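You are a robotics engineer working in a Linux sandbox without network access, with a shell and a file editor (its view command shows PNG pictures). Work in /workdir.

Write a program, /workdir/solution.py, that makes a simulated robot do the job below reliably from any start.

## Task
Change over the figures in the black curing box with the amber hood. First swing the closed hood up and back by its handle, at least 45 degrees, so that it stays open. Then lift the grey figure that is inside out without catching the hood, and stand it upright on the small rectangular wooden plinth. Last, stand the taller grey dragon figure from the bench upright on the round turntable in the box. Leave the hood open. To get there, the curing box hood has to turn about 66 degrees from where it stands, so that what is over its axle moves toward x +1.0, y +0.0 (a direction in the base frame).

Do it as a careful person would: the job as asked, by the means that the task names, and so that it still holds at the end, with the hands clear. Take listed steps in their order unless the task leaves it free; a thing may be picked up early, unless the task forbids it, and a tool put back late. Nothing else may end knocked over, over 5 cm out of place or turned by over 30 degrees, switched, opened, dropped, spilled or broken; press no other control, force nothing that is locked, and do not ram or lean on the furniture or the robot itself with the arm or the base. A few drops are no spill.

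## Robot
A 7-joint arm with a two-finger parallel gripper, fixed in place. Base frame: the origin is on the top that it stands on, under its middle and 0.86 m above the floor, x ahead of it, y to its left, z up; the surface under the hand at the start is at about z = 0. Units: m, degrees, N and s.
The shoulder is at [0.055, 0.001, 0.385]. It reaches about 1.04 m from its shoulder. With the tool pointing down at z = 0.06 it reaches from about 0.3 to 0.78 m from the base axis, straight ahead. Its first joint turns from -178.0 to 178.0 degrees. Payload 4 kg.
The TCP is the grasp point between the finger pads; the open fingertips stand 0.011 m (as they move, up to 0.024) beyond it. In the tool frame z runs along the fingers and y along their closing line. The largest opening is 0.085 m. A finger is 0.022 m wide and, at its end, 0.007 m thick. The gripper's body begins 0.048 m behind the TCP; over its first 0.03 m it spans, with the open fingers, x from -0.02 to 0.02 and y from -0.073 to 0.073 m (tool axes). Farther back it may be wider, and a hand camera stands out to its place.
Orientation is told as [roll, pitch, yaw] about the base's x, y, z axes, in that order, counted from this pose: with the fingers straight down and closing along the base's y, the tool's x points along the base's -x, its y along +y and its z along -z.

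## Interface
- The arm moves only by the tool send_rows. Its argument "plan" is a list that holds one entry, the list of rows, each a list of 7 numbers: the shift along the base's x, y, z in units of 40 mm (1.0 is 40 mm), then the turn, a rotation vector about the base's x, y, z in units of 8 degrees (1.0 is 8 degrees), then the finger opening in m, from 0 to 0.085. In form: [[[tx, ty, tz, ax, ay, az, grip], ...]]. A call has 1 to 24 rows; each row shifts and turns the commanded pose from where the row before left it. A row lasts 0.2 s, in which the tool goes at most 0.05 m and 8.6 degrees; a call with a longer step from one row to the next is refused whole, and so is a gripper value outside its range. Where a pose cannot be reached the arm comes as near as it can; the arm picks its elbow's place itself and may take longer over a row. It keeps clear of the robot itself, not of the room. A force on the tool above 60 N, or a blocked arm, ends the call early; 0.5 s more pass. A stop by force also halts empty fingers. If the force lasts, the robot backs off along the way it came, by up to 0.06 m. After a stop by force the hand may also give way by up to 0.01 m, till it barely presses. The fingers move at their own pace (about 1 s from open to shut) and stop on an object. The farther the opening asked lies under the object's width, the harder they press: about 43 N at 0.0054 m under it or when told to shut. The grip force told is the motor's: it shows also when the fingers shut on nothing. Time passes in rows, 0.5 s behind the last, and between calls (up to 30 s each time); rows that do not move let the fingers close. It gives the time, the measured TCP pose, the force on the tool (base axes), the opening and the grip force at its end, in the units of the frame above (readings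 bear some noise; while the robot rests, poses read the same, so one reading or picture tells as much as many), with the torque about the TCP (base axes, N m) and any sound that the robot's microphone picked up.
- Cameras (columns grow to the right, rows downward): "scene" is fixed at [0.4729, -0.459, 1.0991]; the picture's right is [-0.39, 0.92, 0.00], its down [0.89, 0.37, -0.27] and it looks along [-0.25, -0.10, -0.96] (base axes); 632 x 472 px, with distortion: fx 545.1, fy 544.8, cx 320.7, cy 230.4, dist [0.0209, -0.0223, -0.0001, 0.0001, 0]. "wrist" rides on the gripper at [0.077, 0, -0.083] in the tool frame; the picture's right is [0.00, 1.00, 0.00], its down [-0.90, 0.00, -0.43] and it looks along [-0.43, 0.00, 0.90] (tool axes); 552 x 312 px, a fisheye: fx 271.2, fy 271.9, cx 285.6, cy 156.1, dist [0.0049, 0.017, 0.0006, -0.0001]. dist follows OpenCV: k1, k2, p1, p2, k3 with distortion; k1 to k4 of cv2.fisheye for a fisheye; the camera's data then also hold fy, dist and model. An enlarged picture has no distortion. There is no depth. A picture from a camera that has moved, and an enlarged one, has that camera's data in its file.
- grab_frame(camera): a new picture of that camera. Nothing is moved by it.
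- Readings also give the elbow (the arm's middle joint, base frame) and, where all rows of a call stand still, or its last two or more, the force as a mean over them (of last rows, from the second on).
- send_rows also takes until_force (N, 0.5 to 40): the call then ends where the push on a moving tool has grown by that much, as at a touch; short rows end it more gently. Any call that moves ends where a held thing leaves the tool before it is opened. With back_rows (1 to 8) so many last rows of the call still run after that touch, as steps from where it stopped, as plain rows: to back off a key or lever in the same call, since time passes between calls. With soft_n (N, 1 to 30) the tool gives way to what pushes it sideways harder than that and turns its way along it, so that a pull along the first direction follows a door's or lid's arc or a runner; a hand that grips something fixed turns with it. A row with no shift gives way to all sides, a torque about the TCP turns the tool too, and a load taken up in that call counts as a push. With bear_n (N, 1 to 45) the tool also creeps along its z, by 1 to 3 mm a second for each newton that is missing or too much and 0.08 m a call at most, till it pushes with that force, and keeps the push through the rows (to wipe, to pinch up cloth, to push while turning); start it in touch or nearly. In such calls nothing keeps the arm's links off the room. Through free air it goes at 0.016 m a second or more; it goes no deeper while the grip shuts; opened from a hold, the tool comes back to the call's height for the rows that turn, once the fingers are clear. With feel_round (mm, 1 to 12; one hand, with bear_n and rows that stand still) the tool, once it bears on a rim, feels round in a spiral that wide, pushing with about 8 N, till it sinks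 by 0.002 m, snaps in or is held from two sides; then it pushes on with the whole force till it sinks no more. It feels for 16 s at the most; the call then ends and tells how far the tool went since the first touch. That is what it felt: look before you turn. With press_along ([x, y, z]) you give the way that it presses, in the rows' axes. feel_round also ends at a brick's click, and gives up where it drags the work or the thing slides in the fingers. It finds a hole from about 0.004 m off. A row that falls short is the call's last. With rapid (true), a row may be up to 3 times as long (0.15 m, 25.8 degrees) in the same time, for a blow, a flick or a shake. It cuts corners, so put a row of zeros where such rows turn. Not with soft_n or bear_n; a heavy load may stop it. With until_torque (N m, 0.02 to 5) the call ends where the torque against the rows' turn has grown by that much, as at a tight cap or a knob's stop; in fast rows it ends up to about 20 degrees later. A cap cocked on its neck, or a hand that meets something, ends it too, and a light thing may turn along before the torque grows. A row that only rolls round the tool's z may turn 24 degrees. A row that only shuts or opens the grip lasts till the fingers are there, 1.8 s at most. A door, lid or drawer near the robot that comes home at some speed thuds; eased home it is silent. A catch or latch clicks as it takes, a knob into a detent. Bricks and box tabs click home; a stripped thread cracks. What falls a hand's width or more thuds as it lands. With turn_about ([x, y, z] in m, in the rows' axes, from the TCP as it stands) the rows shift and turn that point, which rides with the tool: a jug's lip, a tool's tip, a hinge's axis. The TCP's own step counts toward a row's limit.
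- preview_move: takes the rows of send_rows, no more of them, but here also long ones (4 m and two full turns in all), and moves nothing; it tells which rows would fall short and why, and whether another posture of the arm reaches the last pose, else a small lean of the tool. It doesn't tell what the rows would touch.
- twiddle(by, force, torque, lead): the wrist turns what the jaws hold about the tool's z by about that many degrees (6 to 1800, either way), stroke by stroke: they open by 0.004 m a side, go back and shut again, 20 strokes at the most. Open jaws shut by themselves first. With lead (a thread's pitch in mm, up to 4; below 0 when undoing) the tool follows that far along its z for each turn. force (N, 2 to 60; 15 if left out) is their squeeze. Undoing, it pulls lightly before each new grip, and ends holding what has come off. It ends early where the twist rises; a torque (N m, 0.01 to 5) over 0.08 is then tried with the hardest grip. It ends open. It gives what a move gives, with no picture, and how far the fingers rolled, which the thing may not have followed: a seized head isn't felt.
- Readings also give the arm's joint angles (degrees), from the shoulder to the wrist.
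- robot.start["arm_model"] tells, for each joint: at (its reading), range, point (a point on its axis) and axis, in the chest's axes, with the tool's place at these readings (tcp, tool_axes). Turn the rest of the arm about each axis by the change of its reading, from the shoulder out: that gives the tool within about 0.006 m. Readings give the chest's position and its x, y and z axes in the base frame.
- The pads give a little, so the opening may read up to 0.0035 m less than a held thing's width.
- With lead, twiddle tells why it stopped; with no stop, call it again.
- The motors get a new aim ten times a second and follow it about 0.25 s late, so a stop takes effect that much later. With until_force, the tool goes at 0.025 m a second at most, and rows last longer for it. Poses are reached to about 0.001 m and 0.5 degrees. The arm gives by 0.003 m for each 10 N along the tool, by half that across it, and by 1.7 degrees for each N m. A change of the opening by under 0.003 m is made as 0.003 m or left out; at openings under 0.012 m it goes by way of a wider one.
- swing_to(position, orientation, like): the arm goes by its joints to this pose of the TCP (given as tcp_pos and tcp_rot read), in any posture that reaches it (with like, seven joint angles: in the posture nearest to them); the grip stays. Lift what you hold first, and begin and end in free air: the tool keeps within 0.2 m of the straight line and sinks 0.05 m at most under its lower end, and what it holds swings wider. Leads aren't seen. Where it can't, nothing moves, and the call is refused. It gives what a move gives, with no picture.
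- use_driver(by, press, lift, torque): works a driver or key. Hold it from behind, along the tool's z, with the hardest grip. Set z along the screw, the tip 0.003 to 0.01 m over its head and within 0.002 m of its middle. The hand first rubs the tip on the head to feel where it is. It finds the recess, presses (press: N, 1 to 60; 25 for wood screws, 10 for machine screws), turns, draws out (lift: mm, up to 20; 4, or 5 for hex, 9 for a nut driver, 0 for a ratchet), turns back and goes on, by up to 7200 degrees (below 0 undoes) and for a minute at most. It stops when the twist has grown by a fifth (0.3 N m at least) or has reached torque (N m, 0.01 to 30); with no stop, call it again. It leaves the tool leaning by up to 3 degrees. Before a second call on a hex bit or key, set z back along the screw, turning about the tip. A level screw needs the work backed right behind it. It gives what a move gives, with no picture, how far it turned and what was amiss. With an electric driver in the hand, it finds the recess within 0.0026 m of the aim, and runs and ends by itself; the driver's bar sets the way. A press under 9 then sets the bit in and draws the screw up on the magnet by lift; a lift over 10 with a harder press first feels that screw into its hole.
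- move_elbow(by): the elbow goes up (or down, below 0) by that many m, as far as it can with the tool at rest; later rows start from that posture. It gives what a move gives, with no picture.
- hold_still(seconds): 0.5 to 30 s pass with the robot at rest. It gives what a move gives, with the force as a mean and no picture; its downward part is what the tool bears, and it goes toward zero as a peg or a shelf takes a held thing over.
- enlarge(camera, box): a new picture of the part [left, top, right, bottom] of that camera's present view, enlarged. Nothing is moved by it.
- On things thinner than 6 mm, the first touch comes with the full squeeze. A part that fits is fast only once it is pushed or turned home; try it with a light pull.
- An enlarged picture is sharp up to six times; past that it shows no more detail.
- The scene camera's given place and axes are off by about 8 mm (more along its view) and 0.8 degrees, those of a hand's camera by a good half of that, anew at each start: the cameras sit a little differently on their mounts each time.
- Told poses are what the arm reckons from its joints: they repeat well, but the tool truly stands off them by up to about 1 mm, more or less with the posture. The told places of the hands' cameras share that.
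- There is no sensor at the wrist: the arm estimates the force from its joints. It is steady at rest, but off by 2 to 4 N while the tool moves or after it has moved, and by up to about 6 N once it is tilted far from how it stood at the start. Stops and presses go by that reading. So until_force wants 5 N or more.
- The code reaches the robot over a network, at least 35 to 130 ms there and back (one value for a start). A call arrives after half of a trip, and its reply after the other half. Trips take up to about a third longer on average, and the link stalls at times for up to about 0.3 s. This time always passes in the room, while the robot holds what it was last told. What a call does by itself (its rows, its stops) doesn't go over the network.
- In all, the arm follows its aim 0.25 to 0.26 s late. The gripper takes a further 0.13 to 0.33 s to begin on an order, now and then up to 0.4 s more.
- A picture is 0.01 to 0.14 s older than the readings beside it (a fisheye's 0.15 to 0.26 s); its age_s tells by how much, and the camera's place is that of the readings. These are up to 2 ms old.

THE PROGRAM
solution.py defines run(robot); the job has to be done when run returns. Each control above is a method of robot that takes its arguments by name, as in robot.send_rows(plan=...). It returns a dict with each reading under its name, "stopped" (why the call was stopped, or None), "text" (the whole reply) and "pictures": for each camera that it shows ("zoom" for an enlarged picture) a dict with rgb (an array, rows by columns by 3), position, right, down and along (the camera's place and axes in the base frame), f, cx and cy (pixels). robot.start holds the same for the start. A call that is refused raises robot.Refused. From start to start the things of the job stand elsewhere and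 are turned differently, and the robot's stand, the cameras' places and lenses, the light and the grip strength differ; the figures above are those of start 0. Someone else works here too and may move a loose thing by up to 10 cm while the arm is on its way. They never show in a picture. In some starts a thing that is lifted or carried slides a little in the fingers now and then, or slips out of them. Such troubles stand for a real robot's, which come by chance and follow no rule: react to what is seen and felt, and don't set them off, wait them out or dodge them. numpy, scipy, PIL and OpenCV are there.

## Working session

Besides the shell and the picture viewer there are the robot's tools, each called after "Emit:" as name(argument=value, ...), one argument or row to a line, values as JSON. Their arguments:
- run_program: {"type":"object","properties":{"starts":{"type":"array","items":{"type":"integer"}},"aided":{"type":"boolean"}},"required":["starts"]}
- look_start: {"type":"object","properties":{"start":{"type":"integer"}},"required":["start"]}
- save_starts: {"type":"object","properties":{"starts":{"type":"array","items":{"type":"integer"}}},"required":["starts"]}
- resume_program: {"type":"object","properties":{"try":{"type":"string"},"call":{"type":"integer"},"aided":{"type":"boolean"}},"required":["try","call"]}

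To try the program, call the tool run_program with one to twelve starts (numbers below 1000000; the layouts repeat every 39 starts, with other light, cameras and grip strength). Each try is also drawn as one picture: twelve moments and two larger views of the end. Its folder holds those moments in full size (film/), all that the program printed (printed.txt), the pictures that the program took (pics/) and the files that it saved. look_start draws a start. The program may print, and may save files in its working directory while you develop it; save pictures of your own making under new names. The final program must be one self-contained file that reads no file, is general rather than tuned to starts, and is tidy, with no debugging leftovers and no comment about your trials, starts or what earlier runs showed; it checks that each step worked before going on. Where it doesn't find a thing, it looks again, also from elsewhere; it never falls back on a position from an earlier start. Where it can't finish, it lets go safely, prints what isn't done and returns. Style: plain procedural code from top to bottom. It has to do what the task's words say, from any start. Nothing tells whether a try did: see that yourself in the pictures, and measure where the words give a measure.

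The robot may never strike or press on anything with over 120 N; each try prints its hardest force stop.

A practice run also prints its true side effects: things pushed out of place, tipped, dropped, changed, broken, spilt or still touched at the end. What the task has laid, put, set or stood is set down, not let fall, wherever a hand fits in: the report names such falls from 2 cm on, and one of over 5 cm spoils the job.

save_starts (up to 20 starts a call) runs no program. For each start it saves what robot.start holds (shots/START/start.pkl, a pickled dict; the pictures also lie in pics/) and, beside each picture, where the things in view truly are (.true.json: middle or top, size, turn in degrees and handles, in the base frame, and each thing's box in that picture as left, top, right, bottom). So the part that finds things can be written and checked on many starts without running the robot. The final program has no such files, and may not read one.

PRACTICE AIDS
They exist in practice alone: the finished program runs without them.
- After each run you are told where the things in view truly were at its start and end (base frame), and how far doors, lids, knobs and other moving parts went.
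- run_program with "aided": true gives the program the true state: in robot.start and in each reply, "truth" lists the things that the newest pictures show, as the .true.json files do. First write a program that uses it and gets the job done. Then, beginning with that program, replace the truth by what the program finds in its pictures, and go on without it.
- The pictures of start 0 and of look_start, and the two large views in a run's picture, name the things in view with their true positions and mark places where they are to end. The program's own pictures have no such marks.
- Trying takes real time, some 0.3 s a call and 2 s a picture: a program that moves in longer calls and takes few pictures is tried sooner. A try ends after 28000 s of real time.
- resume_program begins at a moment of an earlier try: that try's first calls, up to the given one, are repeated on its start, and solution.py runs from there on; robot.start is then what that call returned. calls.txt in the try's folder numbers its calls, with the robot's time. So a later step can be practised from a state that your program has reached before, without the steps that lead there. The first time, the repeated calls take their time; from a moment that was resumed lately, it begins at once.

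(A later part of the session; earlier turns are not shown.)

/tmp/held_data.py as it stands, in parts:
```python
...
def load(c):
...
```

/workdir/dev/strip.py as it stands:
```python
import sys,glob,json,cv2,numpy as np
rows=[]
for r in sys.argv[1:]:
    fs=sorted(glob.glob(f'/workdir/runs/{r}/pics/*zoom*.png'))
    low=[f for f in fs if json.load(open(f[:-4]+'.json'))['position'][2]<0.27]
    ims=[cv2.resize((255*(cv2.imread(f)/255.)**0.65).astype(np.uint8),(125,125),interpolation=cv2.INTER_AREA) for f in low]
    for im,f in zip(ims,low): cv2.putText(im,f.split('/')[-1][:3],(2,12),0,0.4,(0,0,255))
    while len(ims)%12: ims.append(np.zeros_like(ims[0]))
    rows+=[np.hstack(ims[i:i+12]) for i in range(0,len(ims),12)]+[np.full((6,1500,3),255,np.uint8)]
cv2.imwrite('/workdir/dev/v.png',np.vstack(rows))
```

View /workdir/dev/v.png

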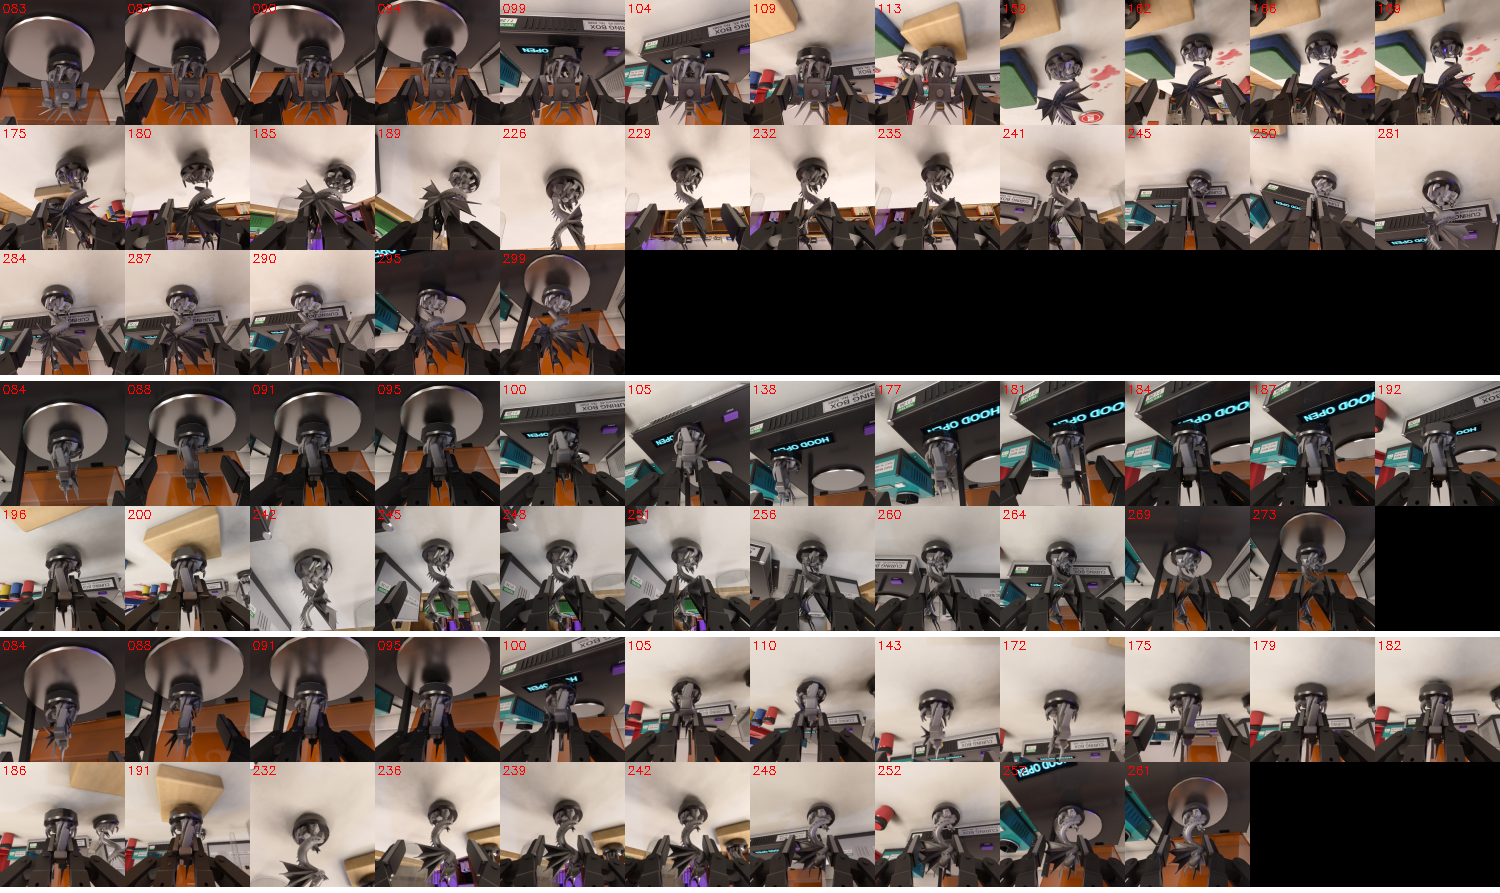

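Emit:
run_program(
  starts=[2036,2037,2038,2039,2040,2041,2042,2043],
)

```text
start 2036: the program ran to its end; ended at 230 s after 174 calls; force stops 0; side effects: none; picture: runs/041_start2036/film.png
truly, at the start (base frame, m): curing box hood middle [0.464, -0.69, 0.125], turned to -0.0 degrees (shut 0.0, open 85.0); statue plinth middle [0.03, -0.674, 0.013], turned -90.0 degrees; raw dragon casting middle [0.179, -0.789, 0.053], turned -16.0 degrees; ultrasonic bath time knob middle [0.39, -0.36, 0.109], turned to 0.0 degrees (shut 0.0, open 60.0); resin casting manual middle [0.533, -0.064, 0.455], turned -90.0 degrees; ultrasonic bath start button middle [0.392, -0.415, 0.103], slid to -0.0 (shut 0.0, open 0.002); turntable manual middle [0.54, -0.046, 0.455], turned -90.0 degrees; drum tuning manual middle [0.537, -0.028, 0.455], turned -90.0 degrees; patch wiring manual middle [0.542, -0.01, 0.455], turned -90.0 degrees; cleaning tank middle [0.52, -0.42, 0.118], turned 0.0 degrees; room acoustics manual middle [0.532, 0.008, 0.455], turned -90.0 degrees; pickup winder zero button middle [0.325, -0.128, 0.063], slid to -0.0 (shut 0.0, open 0.002); mic placement manual middle [0.532, 0.026, 0.455], turned -90.0 degrees; water jug middle [0.145, -0.38, 0.073], turned -90.0 degrees; pickup winder crank middle [0.225, -0.079, 0.094], turned to 0.0 degrees (shut 0.0, open 360.0); valve data manual middle [0.541, 0.044, 0.455], turned -90.0 degrees
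truly, at the end (base frame, m): curing box hood middle [0.603, -0.69, 0.158], turned to 71.0 degrees (shut 0.0, open 85.0); raw robot casting middle [0.037, -0.673, 0.061], turned 164.0 degrees; statue plinth middle [0.03, -0.674, 0.013], turned -90.0 degrees; raw dragon casting middle [0.46, -0.691, 0.101], turned 7.0 degrees; curing box turntable top top [0.465, -0.69, 0.048], turned -87.0 degrees; water jug middle [0.145, -0.38, 0.073], turned -90.0 degrees; curing box start button middle [0.32, -0.62, 0.043], slid to -0.0 (shut 0.0, open 0.002); ultrasonic bath start button middle [0.392, -0.415, 0.103], slid to -0.0 (shut 0.0, open 0.002); ultrasonic bath time knob middle [0.39, -0.36, 0.109], turned to 0.0 degrees (shut 0.0, open 60.0); cleaning tank middle [0.52, -0.42, 0.118], turned 0.0 degrees; curing box turntable middle [0.465, -0.69, 0.045], turned to -3.2 degrees (shut 0.0, open 360.0)
truly, parts that move: curing box hood turns from 0 (shut) to 85 (open) degrees: -0 at the start, -0 to 72.8 on the way, 71 at the end; ultrasonic bath time knob turns from 0 (shut) to 60 (open) degrees: 0 at the start, 0 to 0 on the way, 0 at the end; ultrasonic bath start button slides from 0 (shut) to 2 (open) mm: -0 at the start, -0 to -0 on the way, -0 at the end; pickup winder zero button slides from 0 (shut) to 2 (open) mm: -0 at the start, -0 to -0 on the way, -0 at the end; pickup winder crank turns from 0 (shut) to 360 (open) degrees: 0 at the start, 0 to 0 on the way, 0 at the end; curing box start button slides from 0 (shut) to 2 (open) mm: -0 at the start, -0 to -0 on the way, -0 at the end; paint mixer shake button slides from 0 (shut) to 2 (open) mm: -0 at the start, -0 to -0 on the way, -0 at the end; badge press lever turns from 0 (shut) to 35 (open) degrees: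 -0 at the start, -0 to -0 on the way, -0 at the end

start 2037: the program ran to its end; ended at 219 s after 177 calls; force stops 0; side effects: none; picture: runs/041_start2037/film.png
truly, at the start (base frame, m): curing box hood middle [0.464, -0.69, 0.125], turned to -0.0 degrees (shut 0.0, open 85.0); statue plinth middle [-0.001, -0.521, 0.013], turned 175.0 degrees; raw dragon casting middle [0.251, -0.591, 0.053], turned 154.0 degrees; water jug middle [0.145, -0.38, 0.073], turned -90.0 degrees
truly, at the end (base frame, m): curing box hood middle [0.603, -0.69, 0.158], turned to 71.2 degrees (shut 0.0, open 85.0); raw robot casting middle [-0.007, -0.521, 0.061], turned -13.0 degrees; statue plinth middle [-0.001, -0.521, 0.013], turned 175.0 degrees; raw dragon casting middle [0.466, -0.69, 0.101], turned 154.0 degrees; curing box turntable top top [0.465, -0.69, 0.048], turned -107.0 degrees; water jug middle [0.145, -0.38, 0.073], turned -90.0 degrees; curing box start button middle [0.32, -0.62, 0.043], slid to -0.0 (shut 0.0, open 0.002); ultrasonic bath start button middle [0.392, -0.415, 0.103], slid to -0.0 (shut 0.0, open 0.002); ultrasonic bath time knob middle [0.39, -0.36, 0.109], turned to 0.0 degrees (shut 0.0, open 60.0); bright paint pot middle [0.244, -0.82, 0.023], turned 0.0 degrees; cleaning tank middle [0.52, -0.42, 0.118], turned 0.0 degrees; curing box turntable middle [0.465, -0.69, 0.045], turned to 17.3 degrees (shut 0.0, open 360.0); sponge middle [0.024, -0.82, 0.016]
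truly, parts that move: curing box hood turns from 0 (shut) to 85 (open) degrees: -0 at the start, -0 to 73.1 on the way, 71.2 at the end; ultrasonic bath start button slides from 0 (shut) to 2 (open) mm: -0 at the start, -0 to -0 on the way, -0 at the end; ultrasonic bath time knob turns from 0 (shut) to 60 (open) degrees: 0 at the start, 0 to 0 on the way, 0 at the end; curing box start button slides from 0 (shut) to 2 (open) mm: -0 at the start, -0 to -0 on the way, -0 at the end; paint mixer shake button slides from 0 (shut) to 2 (open) mm: -0 at the start, -0 to -0 on the way, -0 at the end; badge press lever turns from 0 (shut) to 35 (open) degrees: -0 at the start, -0 to -0 on the way, -0 at the end; paint mixer spinning cup turns from 0 (shut) to 360 (open) degrees: 0 at the start, 0 to 0 on the way, 0 at the end; badge press ram slides from 0 (shut) to 87 (open) mm: -0 at the start, -0 to -0 on the way, -0 at the end

start 2038: the program ran to its end; ended at 247 s after 193 calls; force stops 0; side effects: none; picture: runs/041_start2038/film.png
truly, at the start (base frame, m): curing box hood middle [0.464, -0.64, 0.125], turned to -0.0 degrees (shut 0.0, open 85.0); statue plinth middle [0.022, -0.612, 0.013], turned -43.0 degrees; raw dragon casting middle [0.203, -0.623, 0.053], turned -107.0 degrees; ultrasonic bath start button middle [0.392, -0.365, 0.103], slid to -0.0 (shut 0.0, open 0.002); ultrasonic bath time knob middle [0.39, -0.31, 0.109], turned to 0.0 degrees (shut 0.0, open 60.0); water jug middle [0.145, -0.33, 0.073], turned -90.0 degrees; cleaning tank middle [0.52, -0.37, 0.118], turned 0.0 degrees
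truly, at the end (base frame, m): curing box hood middle [0.606, -0.64, 0.157], turned to 72.6 degrees (shut 0.0, open 85.0); raw robot casting middle [0.022, -0.612, 0.061], turned 82.0 degrees; statue plinth middle [0.022, -0.612, 0.013], turned -43.0 degrees; raw dragon casting middle [0.467, -0.641, 0.101], turned 5.0 degrees; curing box turntable top top [0.465, -0.64, 0.048], turned -90.0 degrees; water jug middle [0.145, -0.33, 0.073], turned -90.0 degrees; curing box start button middle [0.32, -0.57, 0.043], slid to -0.0 (shut 0.0, open 0.002); ultrasonic bath start button middle [0.392, -0.365, 0.103], slid to -0.0 (shut 0.0, open 0.002); bright paint pot middle [0.251, -0.77, 0.023], turned 0.0 degrees; cleaning tank middle [0.52, -0.37, 0.118], turned 0.0 degrees; curing box turntable middle [0.465, -0.64, 0.045], turned to 0.1 degrees (shut 0.0, open 360.0); sponge middle [0.031, -0.77, 0.016]
truly, parts that move: curing box hood turns from 0 (shut) to 85 (open) degrees: -0 at the start, -0 to 74.6 on the way, 72.6 at the end; ultrasonic bath start button slides from 0 (shut) to 2 (open) mm: -0 at the start, -0 to -0 on the way, -0 at the end; ultrasonic bath time knob turns from 0 (shut) to 60 (open) degrees: 0 at the start, 0 to 0 on the way, 0 at the end; curing box start button slides from 0 (shut) to 2 (open) mm: -0 at the start, -0 to -0 on the way, -0 at the end; pickup winder wire spool turns from 0 (shut) to 360 (open) degrees: 0 at the start, 0 to 0 on the way, 0 at the end; paint mixer shake button slides from 0 (shut) to 2 (open) mm: -0 at the start, -0 to -0 on the way, -0 at the end; badge press lever turns from 0 (shut) to 35 (open) degrees: -0 at the start, -0 to -0 on the way, -0 at the end; paint mixer spinning cup turns from 0 (shut) to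 360 (open) degrees: 0 at the start, 0 to 0 on the way, 0 at the end

start 2039: the program ran to its end; ended at 282 s after 225 calls; force stops 0; side effects: none; picture: runs/041_start2039/film.png
truly, at the start (base frame, m): curing box hood middle [0.464, -0.64, 0.125], turned to -0.0 degrees (shut 0.0, open 85.0); statue plinth middle [0.095, -0.563, 0.013], turned 86.0 degrees; raw dragon casting middle [0.101, -0.705, 0.053], turned 96.0 degrees
truly, at the end (base frame, m): curing box hood middle [0.603, -0.64, 0.158], turned to 71.0 degrees (shut 0.0, open 85.0); raw robot casting middle [0.094, -0.566, 0.061], turned -8.0 degrees; statue plinth middle [0.095, -0.563, 0.013], turned 86.0 degrees; raw dragon casting middle [0.463, -0.638, 0.101], turned 114.0 degrees; curing box turntable top top [0.465, -0.64, 0.048], turned -90.0 degrees; water jug middle [0.145, -0.33, 0.073], turned -90.0 degrees; curing box start button middle [0.32, -0.57, 0.043], slid to -0.0 (shut 0.0, open 0.002); ultrasonic bath start button middle [0.392, -0.365, 0.103], slid to -0.0 (shut 0.0, open 0.002); ultrasonic bath time knob middle [0.39, -0.31, 0.109], turned to 0.0 degrees (shut 0.0, open 60.0); cleaning tank middle [0.52, -0.37, 0.118], turned 0.0 degrees; curing box turntable middle [0.465, -0.64, 0.045], turned to -0.2 degrees (shut 0.0, open 360.0)
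truly, parts that move: curing box hood turns from 0 (shut) to 85 (open) degrees: -0 at the start, -0 to 72.9 on the way, 71 at the end; ultrasonic bath start button slides from 0 (shut) to 2 (open) mm: -0 at the start, -0 to -0 on the way, -0 at the end; ultrasonic bath time knob turns from 0 (shut) to 60 (open) degrees: 0 at the start, 0 to 0 on the way, 0 at the end; curing box start button slides from 0 (shut) to 2 (open) mm: -0 at the start, -0 to -0 on the way, -0 at the end; paint mixer shake button slides from 0 (shut) to 2 (open) mm: -0 at the start, -0 to -0 on the way, -0 at the end; badge press lever turns from 0 (shut) to 35 (open) degrees: -0 at the start, -0 to -0 on the way, -0 at the end; paint mixer spinning cup turns from 0 (shut) to 360 (open) degrees: 0 at the start, 0 to 0 on the way, 0 at the end; badge press ram slides from 0 (shut) to 87 (open) mm: -0 at the start, -0 to -0 on the way, -0 at the end

start 2040: the program ran to its end; ended at 230 s after 170 calls; force stops 0; side effects: none; picture: runs/041_start2040/film.png
truly, at the start (base frame, m): curing box hood middle [0.464, -0.69, 0.125], turned to -0.0 degrees (shut 0.0, open 85.0); statue plinth middle [0.218, -0.672, 0.013], turned -157.0 degrees; raw dragon casting middle [0.278, -0.504, 0.053], turned -72.0 degrees; water jug middle [0.145, -0.38, 0.073], turned -90.0 degrees
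truly, at the end (base frame, m): curing box hood middle [0.607, -0.69, 0.157], turned to 72.9 degrees (shut 0.0, open 85.0); raw robot casting middle [0.218, -0.673, 0.061], turned 68.0 degrees; statue plinth middle [0.218, -0.672, 0.013], turned -157.0 degrees; raw dragon casting middle [0.469, -0.691, 0.101], turned -145.0 degrees; curing box turntable top top [0.465, -0.69, 0.048], turned -98.0 degrees; water jug middle [0.145, -0.38, 0.073], turned -90.0 degrees; curing box start button middle [0.32, -0.62, 0.043], slid to -0.0 (shut 0.0, open 0.002); ultrasonic bath start button middle [0.392, -0.415, 0.103], slid to -0.0 (shut 0.0, open 0.002); ultrasonic bath time knob middle [0.39, -0.36, 0.109], turned to 0.0 degrees (shut 0.0, open 60.0); bright paint pot middle [0.206, -0.82, 0.023], turned 0.0 degrees; cleaning tank middle [0.52, -0.42, 0.118], turned 0.0 degrees; curing box turntable middle [0.465, -0.69, 0.045], turned to 8.4 degrees (shut 0.0, open 360.0)
truly, parts that move: curing box hood turns from 0 (shut) to 85 (open) degrees: -0 at the start, -0 to 74.5 on the way, 72.9 at the end; ultrasonic bath start button slides from 0 (shut) to 2 (open) mm: -0 at the start, -0 to -0 on the way, -0 at the end; ultrasonic bath time knob turns from 0 (shut) to 60 (open) degrees: 0 at the start, 0 to 0 on the way, 0 at the end; curing box start button slides from 0 (shut) to 2 (open) mm: -0 at the start, -0 to -0 on the way, -0 at the end; paint mixer shake button slides from 0 (shut) to 2 (open) mm: -0 at the start, -0 to -0 on the way, -0 at the end; badge press lever turns from 0 (shut) to 35 (open) degrees: -0 at the start, -0 to -0 on the way, -0 at the end; paint mixer spinning cup turns from 0 (shut) to 360 (open) degrees: 0 at the start, 0 to 0 on the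 way, 0 at the end; badge press ram slides from 0 (shut) to 87 (open) mm: -0 at the start, -0 to -0 on the way, -0 at the end

start 2041: the program ran to its end; ended at 585 s after 493 calls; force stops 0; side effects: casting tipped; picture: runs/041_start2041/film.png
truly, at the start (base frame, m): curing box hood middle [0.464, -0.64, 0.125], turned to -0.0 degrees (shut 0.0, open 85.0); statue plinth middle [0.1, -0.795, 0.013], turned -122.0 degrees; raw dragon casting middle [0.039, -0.508, 0.053], turned -153.0 degrees; resin casting manual middle [0.533, -0.014, 0.455], turned -90.0 degrees; turntable manual middle [0.54, 0.004, 0.455], turned -90.0 degrees; drum tuning manual middle [0.537, 0.022, 0.455], turned -90.0 degrees; patch wiring manual middle [0.542, 0.04, 0.455], turned -90.0 degrees; room acoustics manual middle [0.532, 0.058, 0.455], turned -90.0 degrees; bright paint pot middle [0.652, -0.492, 0.583], turned -67.0 degrees; ultrasonic bath time knob middle [0.39, -0.31, 0.109], turned to 0.0 degrees (shut 0.0, open 60.0); mic placement manual middle [0.532, 0.076, 0.455], turned -90.0 degrees; ultrasonic bath start button middle [0.392, -0.365, 0.103], slid to -0.0 (shut 0.0, open 0.002); bright paint pot middle [0.652, -0.535, 0.583], turned -80.0 degrees; valve data manual middle [0.541, 0.094, 0.455], turned -90.0 degrees; tape deck manual middle [0.537, 0.112, 0.455], turned -90.0 degrees
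truly, at the end (base frame, m): curing box hood middle [0.601, -0.64, 0.159], turned to 70.0 degrees (shut 0.0, open 85.0); raw robot casting middle [0.098, -0.796, 0.061], turned -41.0 degrees; statue plinth middle [0.1, -0.795, 0.013], turned -122.0 degrees; raw dragon casting middle [0.322, -0.644, 0.062], turned 78.0 degrees; curing box turntable top top [0.465, -0.64, 0.048], turned -87.0 degrees; ultrasonic bath time knob middle [0.39, -0.31, 0.109], turned to 0.0 degrees (shut 0.0, open 60.0); ultrasonic bath start button middle [0.392, -0.365, 0.103], slid to -0.0 (shut 0.0, open 0.002); cleaning tank middle [0.52, -0.37, 0.118], turned 0.0 degrees; pickup winder zero button middle [0.325, -0.078, 0.063], slid to -0.0 (shut 0.0, open 0.002); soldering station heat knob middle [0.433, 0.105, 0.245], turned to -0.0 degrees (shut 0.0, open 270.0); pickup winder crank middle [0.225, -0.029, 0.094], turned to 0.0 degrees (shut 0.0, open 360.0); pickup winder face plate middle [0.337, 0.01, 0.066], turned to 0.0 degrees (shut 0.0, open 360.0); pickup winder wire spool middle [0.175, -0.076, 0.076], turned to 0.0 degrees (shut 0.0, open 360.0); water jug middle [0.145, -0.33, 0.073], turned -90.0 degrees; soldering station power switch middle [0.429, 0.205, 0.24], turned to -0.0 degrees (shut 0.0, open 44.0)
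truly, parts that move: curing box hood turns from 0 (shut) to 85 (open) degrees: -0 at the start, -0 to 72.2 on the way, 70 at the end; ultrasonic bath time knob turns from 0 (shut) to 60 (open) degrees: 0 at the start, 0 to 0 on the way, 0 at the end; ultrasonic bath start button slides from 0 (shut) to 2 (open) mm: -0 at the start, -0 to -0 on the way, -0 at the end; curing box start button slides from 0 (shut) to 2 (open) mm: -0 at the start, -0 to -0 on the way, -0 at the end; pickup winder wire spool turns from 0 (shut) to 360 (open) degrees: 0 at the start, 0 to 0 on the way, 0 at the end; paint mixer shake button slides from 0 (shut) to 2 (open) mm: -0 at the start, -0 to -0 on the way, -0 at the end; paint mixer spinning cup turns from 0 (shut) to 360 (open) degrees: 0 at the start, 0 to 0 on the way, 0 at the end; badge press lever turns from 0 (shut) to 35 (open) degrees: -0 at the start, -0 to -0 on the way, -0 at the end
Stopped, since the dragon was not found. Not done: stand the dragon on the turntable.

start 2042: the program ran to its end; ended at 223 s after 177 calls; force stops 0; side effects: none; picture: runs/041_start2042/film.png
truly, at the start (base frame, m): curing box hood middle [0.464, -0.69, 0.125], turned to -0.0 degrees (shut 0.0, open 85.0); statue plinth middle [0.061, -0.654, 0.013], turned 160.0 degrees; raw dragon casting middle [0.024, -0.481, 0.053], turned -151.0 degrees; resin casting manual middle [0.533, -0.064, 0.455], turned -90.0 degrees; drum tuning manual middle [0.537, -0.028, 0.455], turned -90.0 degrees; patch wiring manual middle [0.542, -0.01, 0.455], turned -90.0 degrees; room acoustics manual middle [0.532, 0.008, 0.455], turned -90.0 degrees; ultrasonic bath time knob middle [0.39, -0.36, 0.109], turned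 to 0.0 degrees (shut 0.0, open 60.0); mic placement manual middle [0.532, 0.026, 0.455], turned -90.0 degrees; ultrasonic bath start button middle [0.392, -0.415, 0.103], slid to -0.0 (shut 0.0, open 0.002); valve data manual middle [0.541, 0.044, 0.455], turned -90.0 degrees; pickup winder crank middle [0.225, -0.079, 0.094], turned to 0.0 degrees (shut 0.0, open 360.0); pickup winder wire spool middle [0.175, -0.126, 0.076], turned to 0.0 degrees (shut 0.0, open 360.0); tape deck manual middle [0.537, 0.062, 0.455], turned -90.0 degrees; soldering station heat knob middle [0.433, 0.055, 0.245], turned to -0.0 degrees (shut 0.0, open 270.0); water jug middle [0.145, -0.38, 0.073], turned -90.0 degrees
truly, at the end (base frame, m): curing box hood middle [0.603, -0.69, 0.158], turned to 70.9 degrees (shut 0.0, open 85.0); raw robot casting middle [0.06, -0.657, 0.061], turned -128.0 degrees; statue plinth middle [0.061, -0.654, 0.013], turned 160.0 degrees; raw dragon casting middle [0.465, -0.69, 0.101], turned -149.0 degrees; curing box turntable top top [0.465, -0.69, 0.048], turned -86.0 degrees; water jug middle [0.145, -0.38, 0.073], turned -90.0 degrees; curing box start button middle [0.32, -0.62, 0.043], slid to -0.0 (shut 0.0, open 0.002); ultrasonic bath start button middle [0.392, -0.415, 0.103], slid to -0.0 (shut 0.0, open 0.002); ultrasonic bath time knob middle [0.39, -0.36, 0.109], turned to 0.0 degrees (shut 0.0, open 60.0); bright paint pot middle [0.253, -0.82, 0.023], turned 0.0 degrees; cleaning tank middle [0.52, -0.42, 0.118], turned 0.0 degrees; curing box turntable middle [0.465, -0.69, 0.045], turned to -4.4 degrees (shut 0.0, open 360.0); sponge middle [0.033, -0.82, 0.016]
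truly, parts that move: curing box hood turns from 0 (shut) to 85 (open) degrees: -0 at the start, -0 to 73 on the way, 70.9 at the end; ultrasonic bath time knob turns from 0 (shut) to 60 (open) degrees: 0 at the start, 0 to 0 on the way, 0 at the end; ultrasonic bath start button slides from 0 (shut) to 2 (open) mm: -0 at the start, -0 to -0 on the way, -0 at the end; pickup winder crank turns from 0 (shut) to 360 (open) degrees: 0 at the start, 0 to 0 on the way, 0 at the end; pickup winder wire spool turns from 0 (shut) to 360 (open) degrees: 0 at the start, 0 to 0 on the way, 0 at the end; soldering station heat knob turns from 0 (shut) to 270 (open) degrees: -0 at the start, -0 to -0 on the way, -0 at the end; curing box start button slides from 0 (shut) to 2 (open) mm: -0 at the start, -0 to -0 on the way, -0 at the end; paint mixer shake button slides from 0 (shut) to 2 (open) mm: -0 at the start, -0 to -0 on the way, -0 at the end

start 2043: the program ran to its end; ended at 213 s after 166 calls; force stops 0; side effects: none; picture: runs/041_start2043/film.png
truly, at the start (base frame, m): curing box hood middle [0.464, -0.64, 0.125], turned to -0.0 degrees (shut 0.0, open 85.0); statue plinth middle [0.214, -0.689, 0.013], turned -11.0 degrees; raw dragon casting middle [0.292, -0.37, 0.053], turned 156.0 degrees; water jug middle [0.145, -0.33, 0.073], turned -90.0 degrees
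truly, at the end (base frame, m): curing box hood middle [0.606, -0.64, 0.157], turned to 72.7 degrees (shut 0.0, open 85.0); raw robot casting middle [0.215, -0.69, 0.061], turned -124.0 degrees; statue plinth middle [0.214, -0.689, 0.013], turned -11.0 degrees; raw dragon casting middle [0.465, -0.639, 0.101], turned 117.0 degrees; curing box turntable top top [0.465, -0.64, 0.048], turned -91.0 degrees; water jug middle [0.145, -0.33, 0.073], turned -90.0 degrees; curing box start button middle [0.32, -0.57, 0.043], slid to -0.0 (shut 0.0, open 0.002); ultrasonic bath start button middle [0.392, -0.365, 0.103], slid to -0.0 (shut 0.0, open 0.002); ultrasonic bath time knob middle [0.39, -0.31, 0.109], turned to 0.0 degrees (shut 0.0, open 60.0); bright paint pot middle [0.247, -0.77, 0.023], turned 0.0 degrees; cleaning tank middle [0.52, -0.37, 0.118], turned 0.0 degrees; curing box turntable middle [0.465, -0.64, 0.045], turned to 0.6 degrees (shut 0.0, open 360.0); sponge middle [0.027, -0.77, 0.016]
truly, parts that move: curing box hood turns from 0 (shut) to 85 (open) degrees: -0 at the start, -0 to 74.1 on the way, 72.7 at the end; ultrasonic bath start button slides from 0 (shut) to 2 (open) mm: -0 at the start, -0 to -0 on the way, -0 at the end; ultrasonic bath time knob turns from 0 (shut) to 60 (open) degrees: 0 at the start, 0 to 0 on the way, 0 at the end; curing box start button slides from 0 (shut) to 2 (open) mm: -0 at the start, -0 to -0 on the way, -0 at the end; paint mixer shake button slides from 0 (shut) to 2 (open) mm: -0 at the start, -0 to -0 on the way, -0 at the end; badge press lever turns from 0 (shut) to 35 (open) degrees: -0 at the start, -0 to -0 on the way, -0 at the end; paint mixer spinning cup turns from 0 (shut) to 360 (open) degrees: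 0 at the start, 0 to 0 on the way, 0 at the end; badge press ram slides from 0 (shut) to 87 (open) mm: -0 at the start, -0 to -0 on the way, -0 at the end
```

```bash
cd /workdir; cp -r src dev/src_v2; cat > dev/t1.py <<'E'
import sys,glob,json,cv2,numpy as np
fs=sorted(glob.glob('/workdir/runs/041_start2041/pics/*zoom*.png')); J=[json.load(open(f[:-4]+'.json')) for f in fs]
low=[i for i,j in enumerate(J) if j['position'][2]<0.27]; k=low[-1]
print([f.split('/')[-1][:3] for f in fs[k-7:k+14]])
sel=list(range(k-5,k+4))+[k+8,k+9,k+10]
ims=[cv2.resize((255*(cv2.imread(fs[i])/255.)**0.65).astype(np.uint8),(330,330),interpolation=cv2.INTER_AREA) for i in sel]
cv2.imwrite('/workdir/dev/v.png',np.vstack([np.hstack(ims[i:i+4]) for i in range(0,12,4)]))
E
python3 dev/t1.py
```

```text
['158', '162', '165', '171', '175', '180', '184', '189', '196', '199', '202', '205', '209', '212', '215', '218', '221', '225', '228', '231', '234']
```

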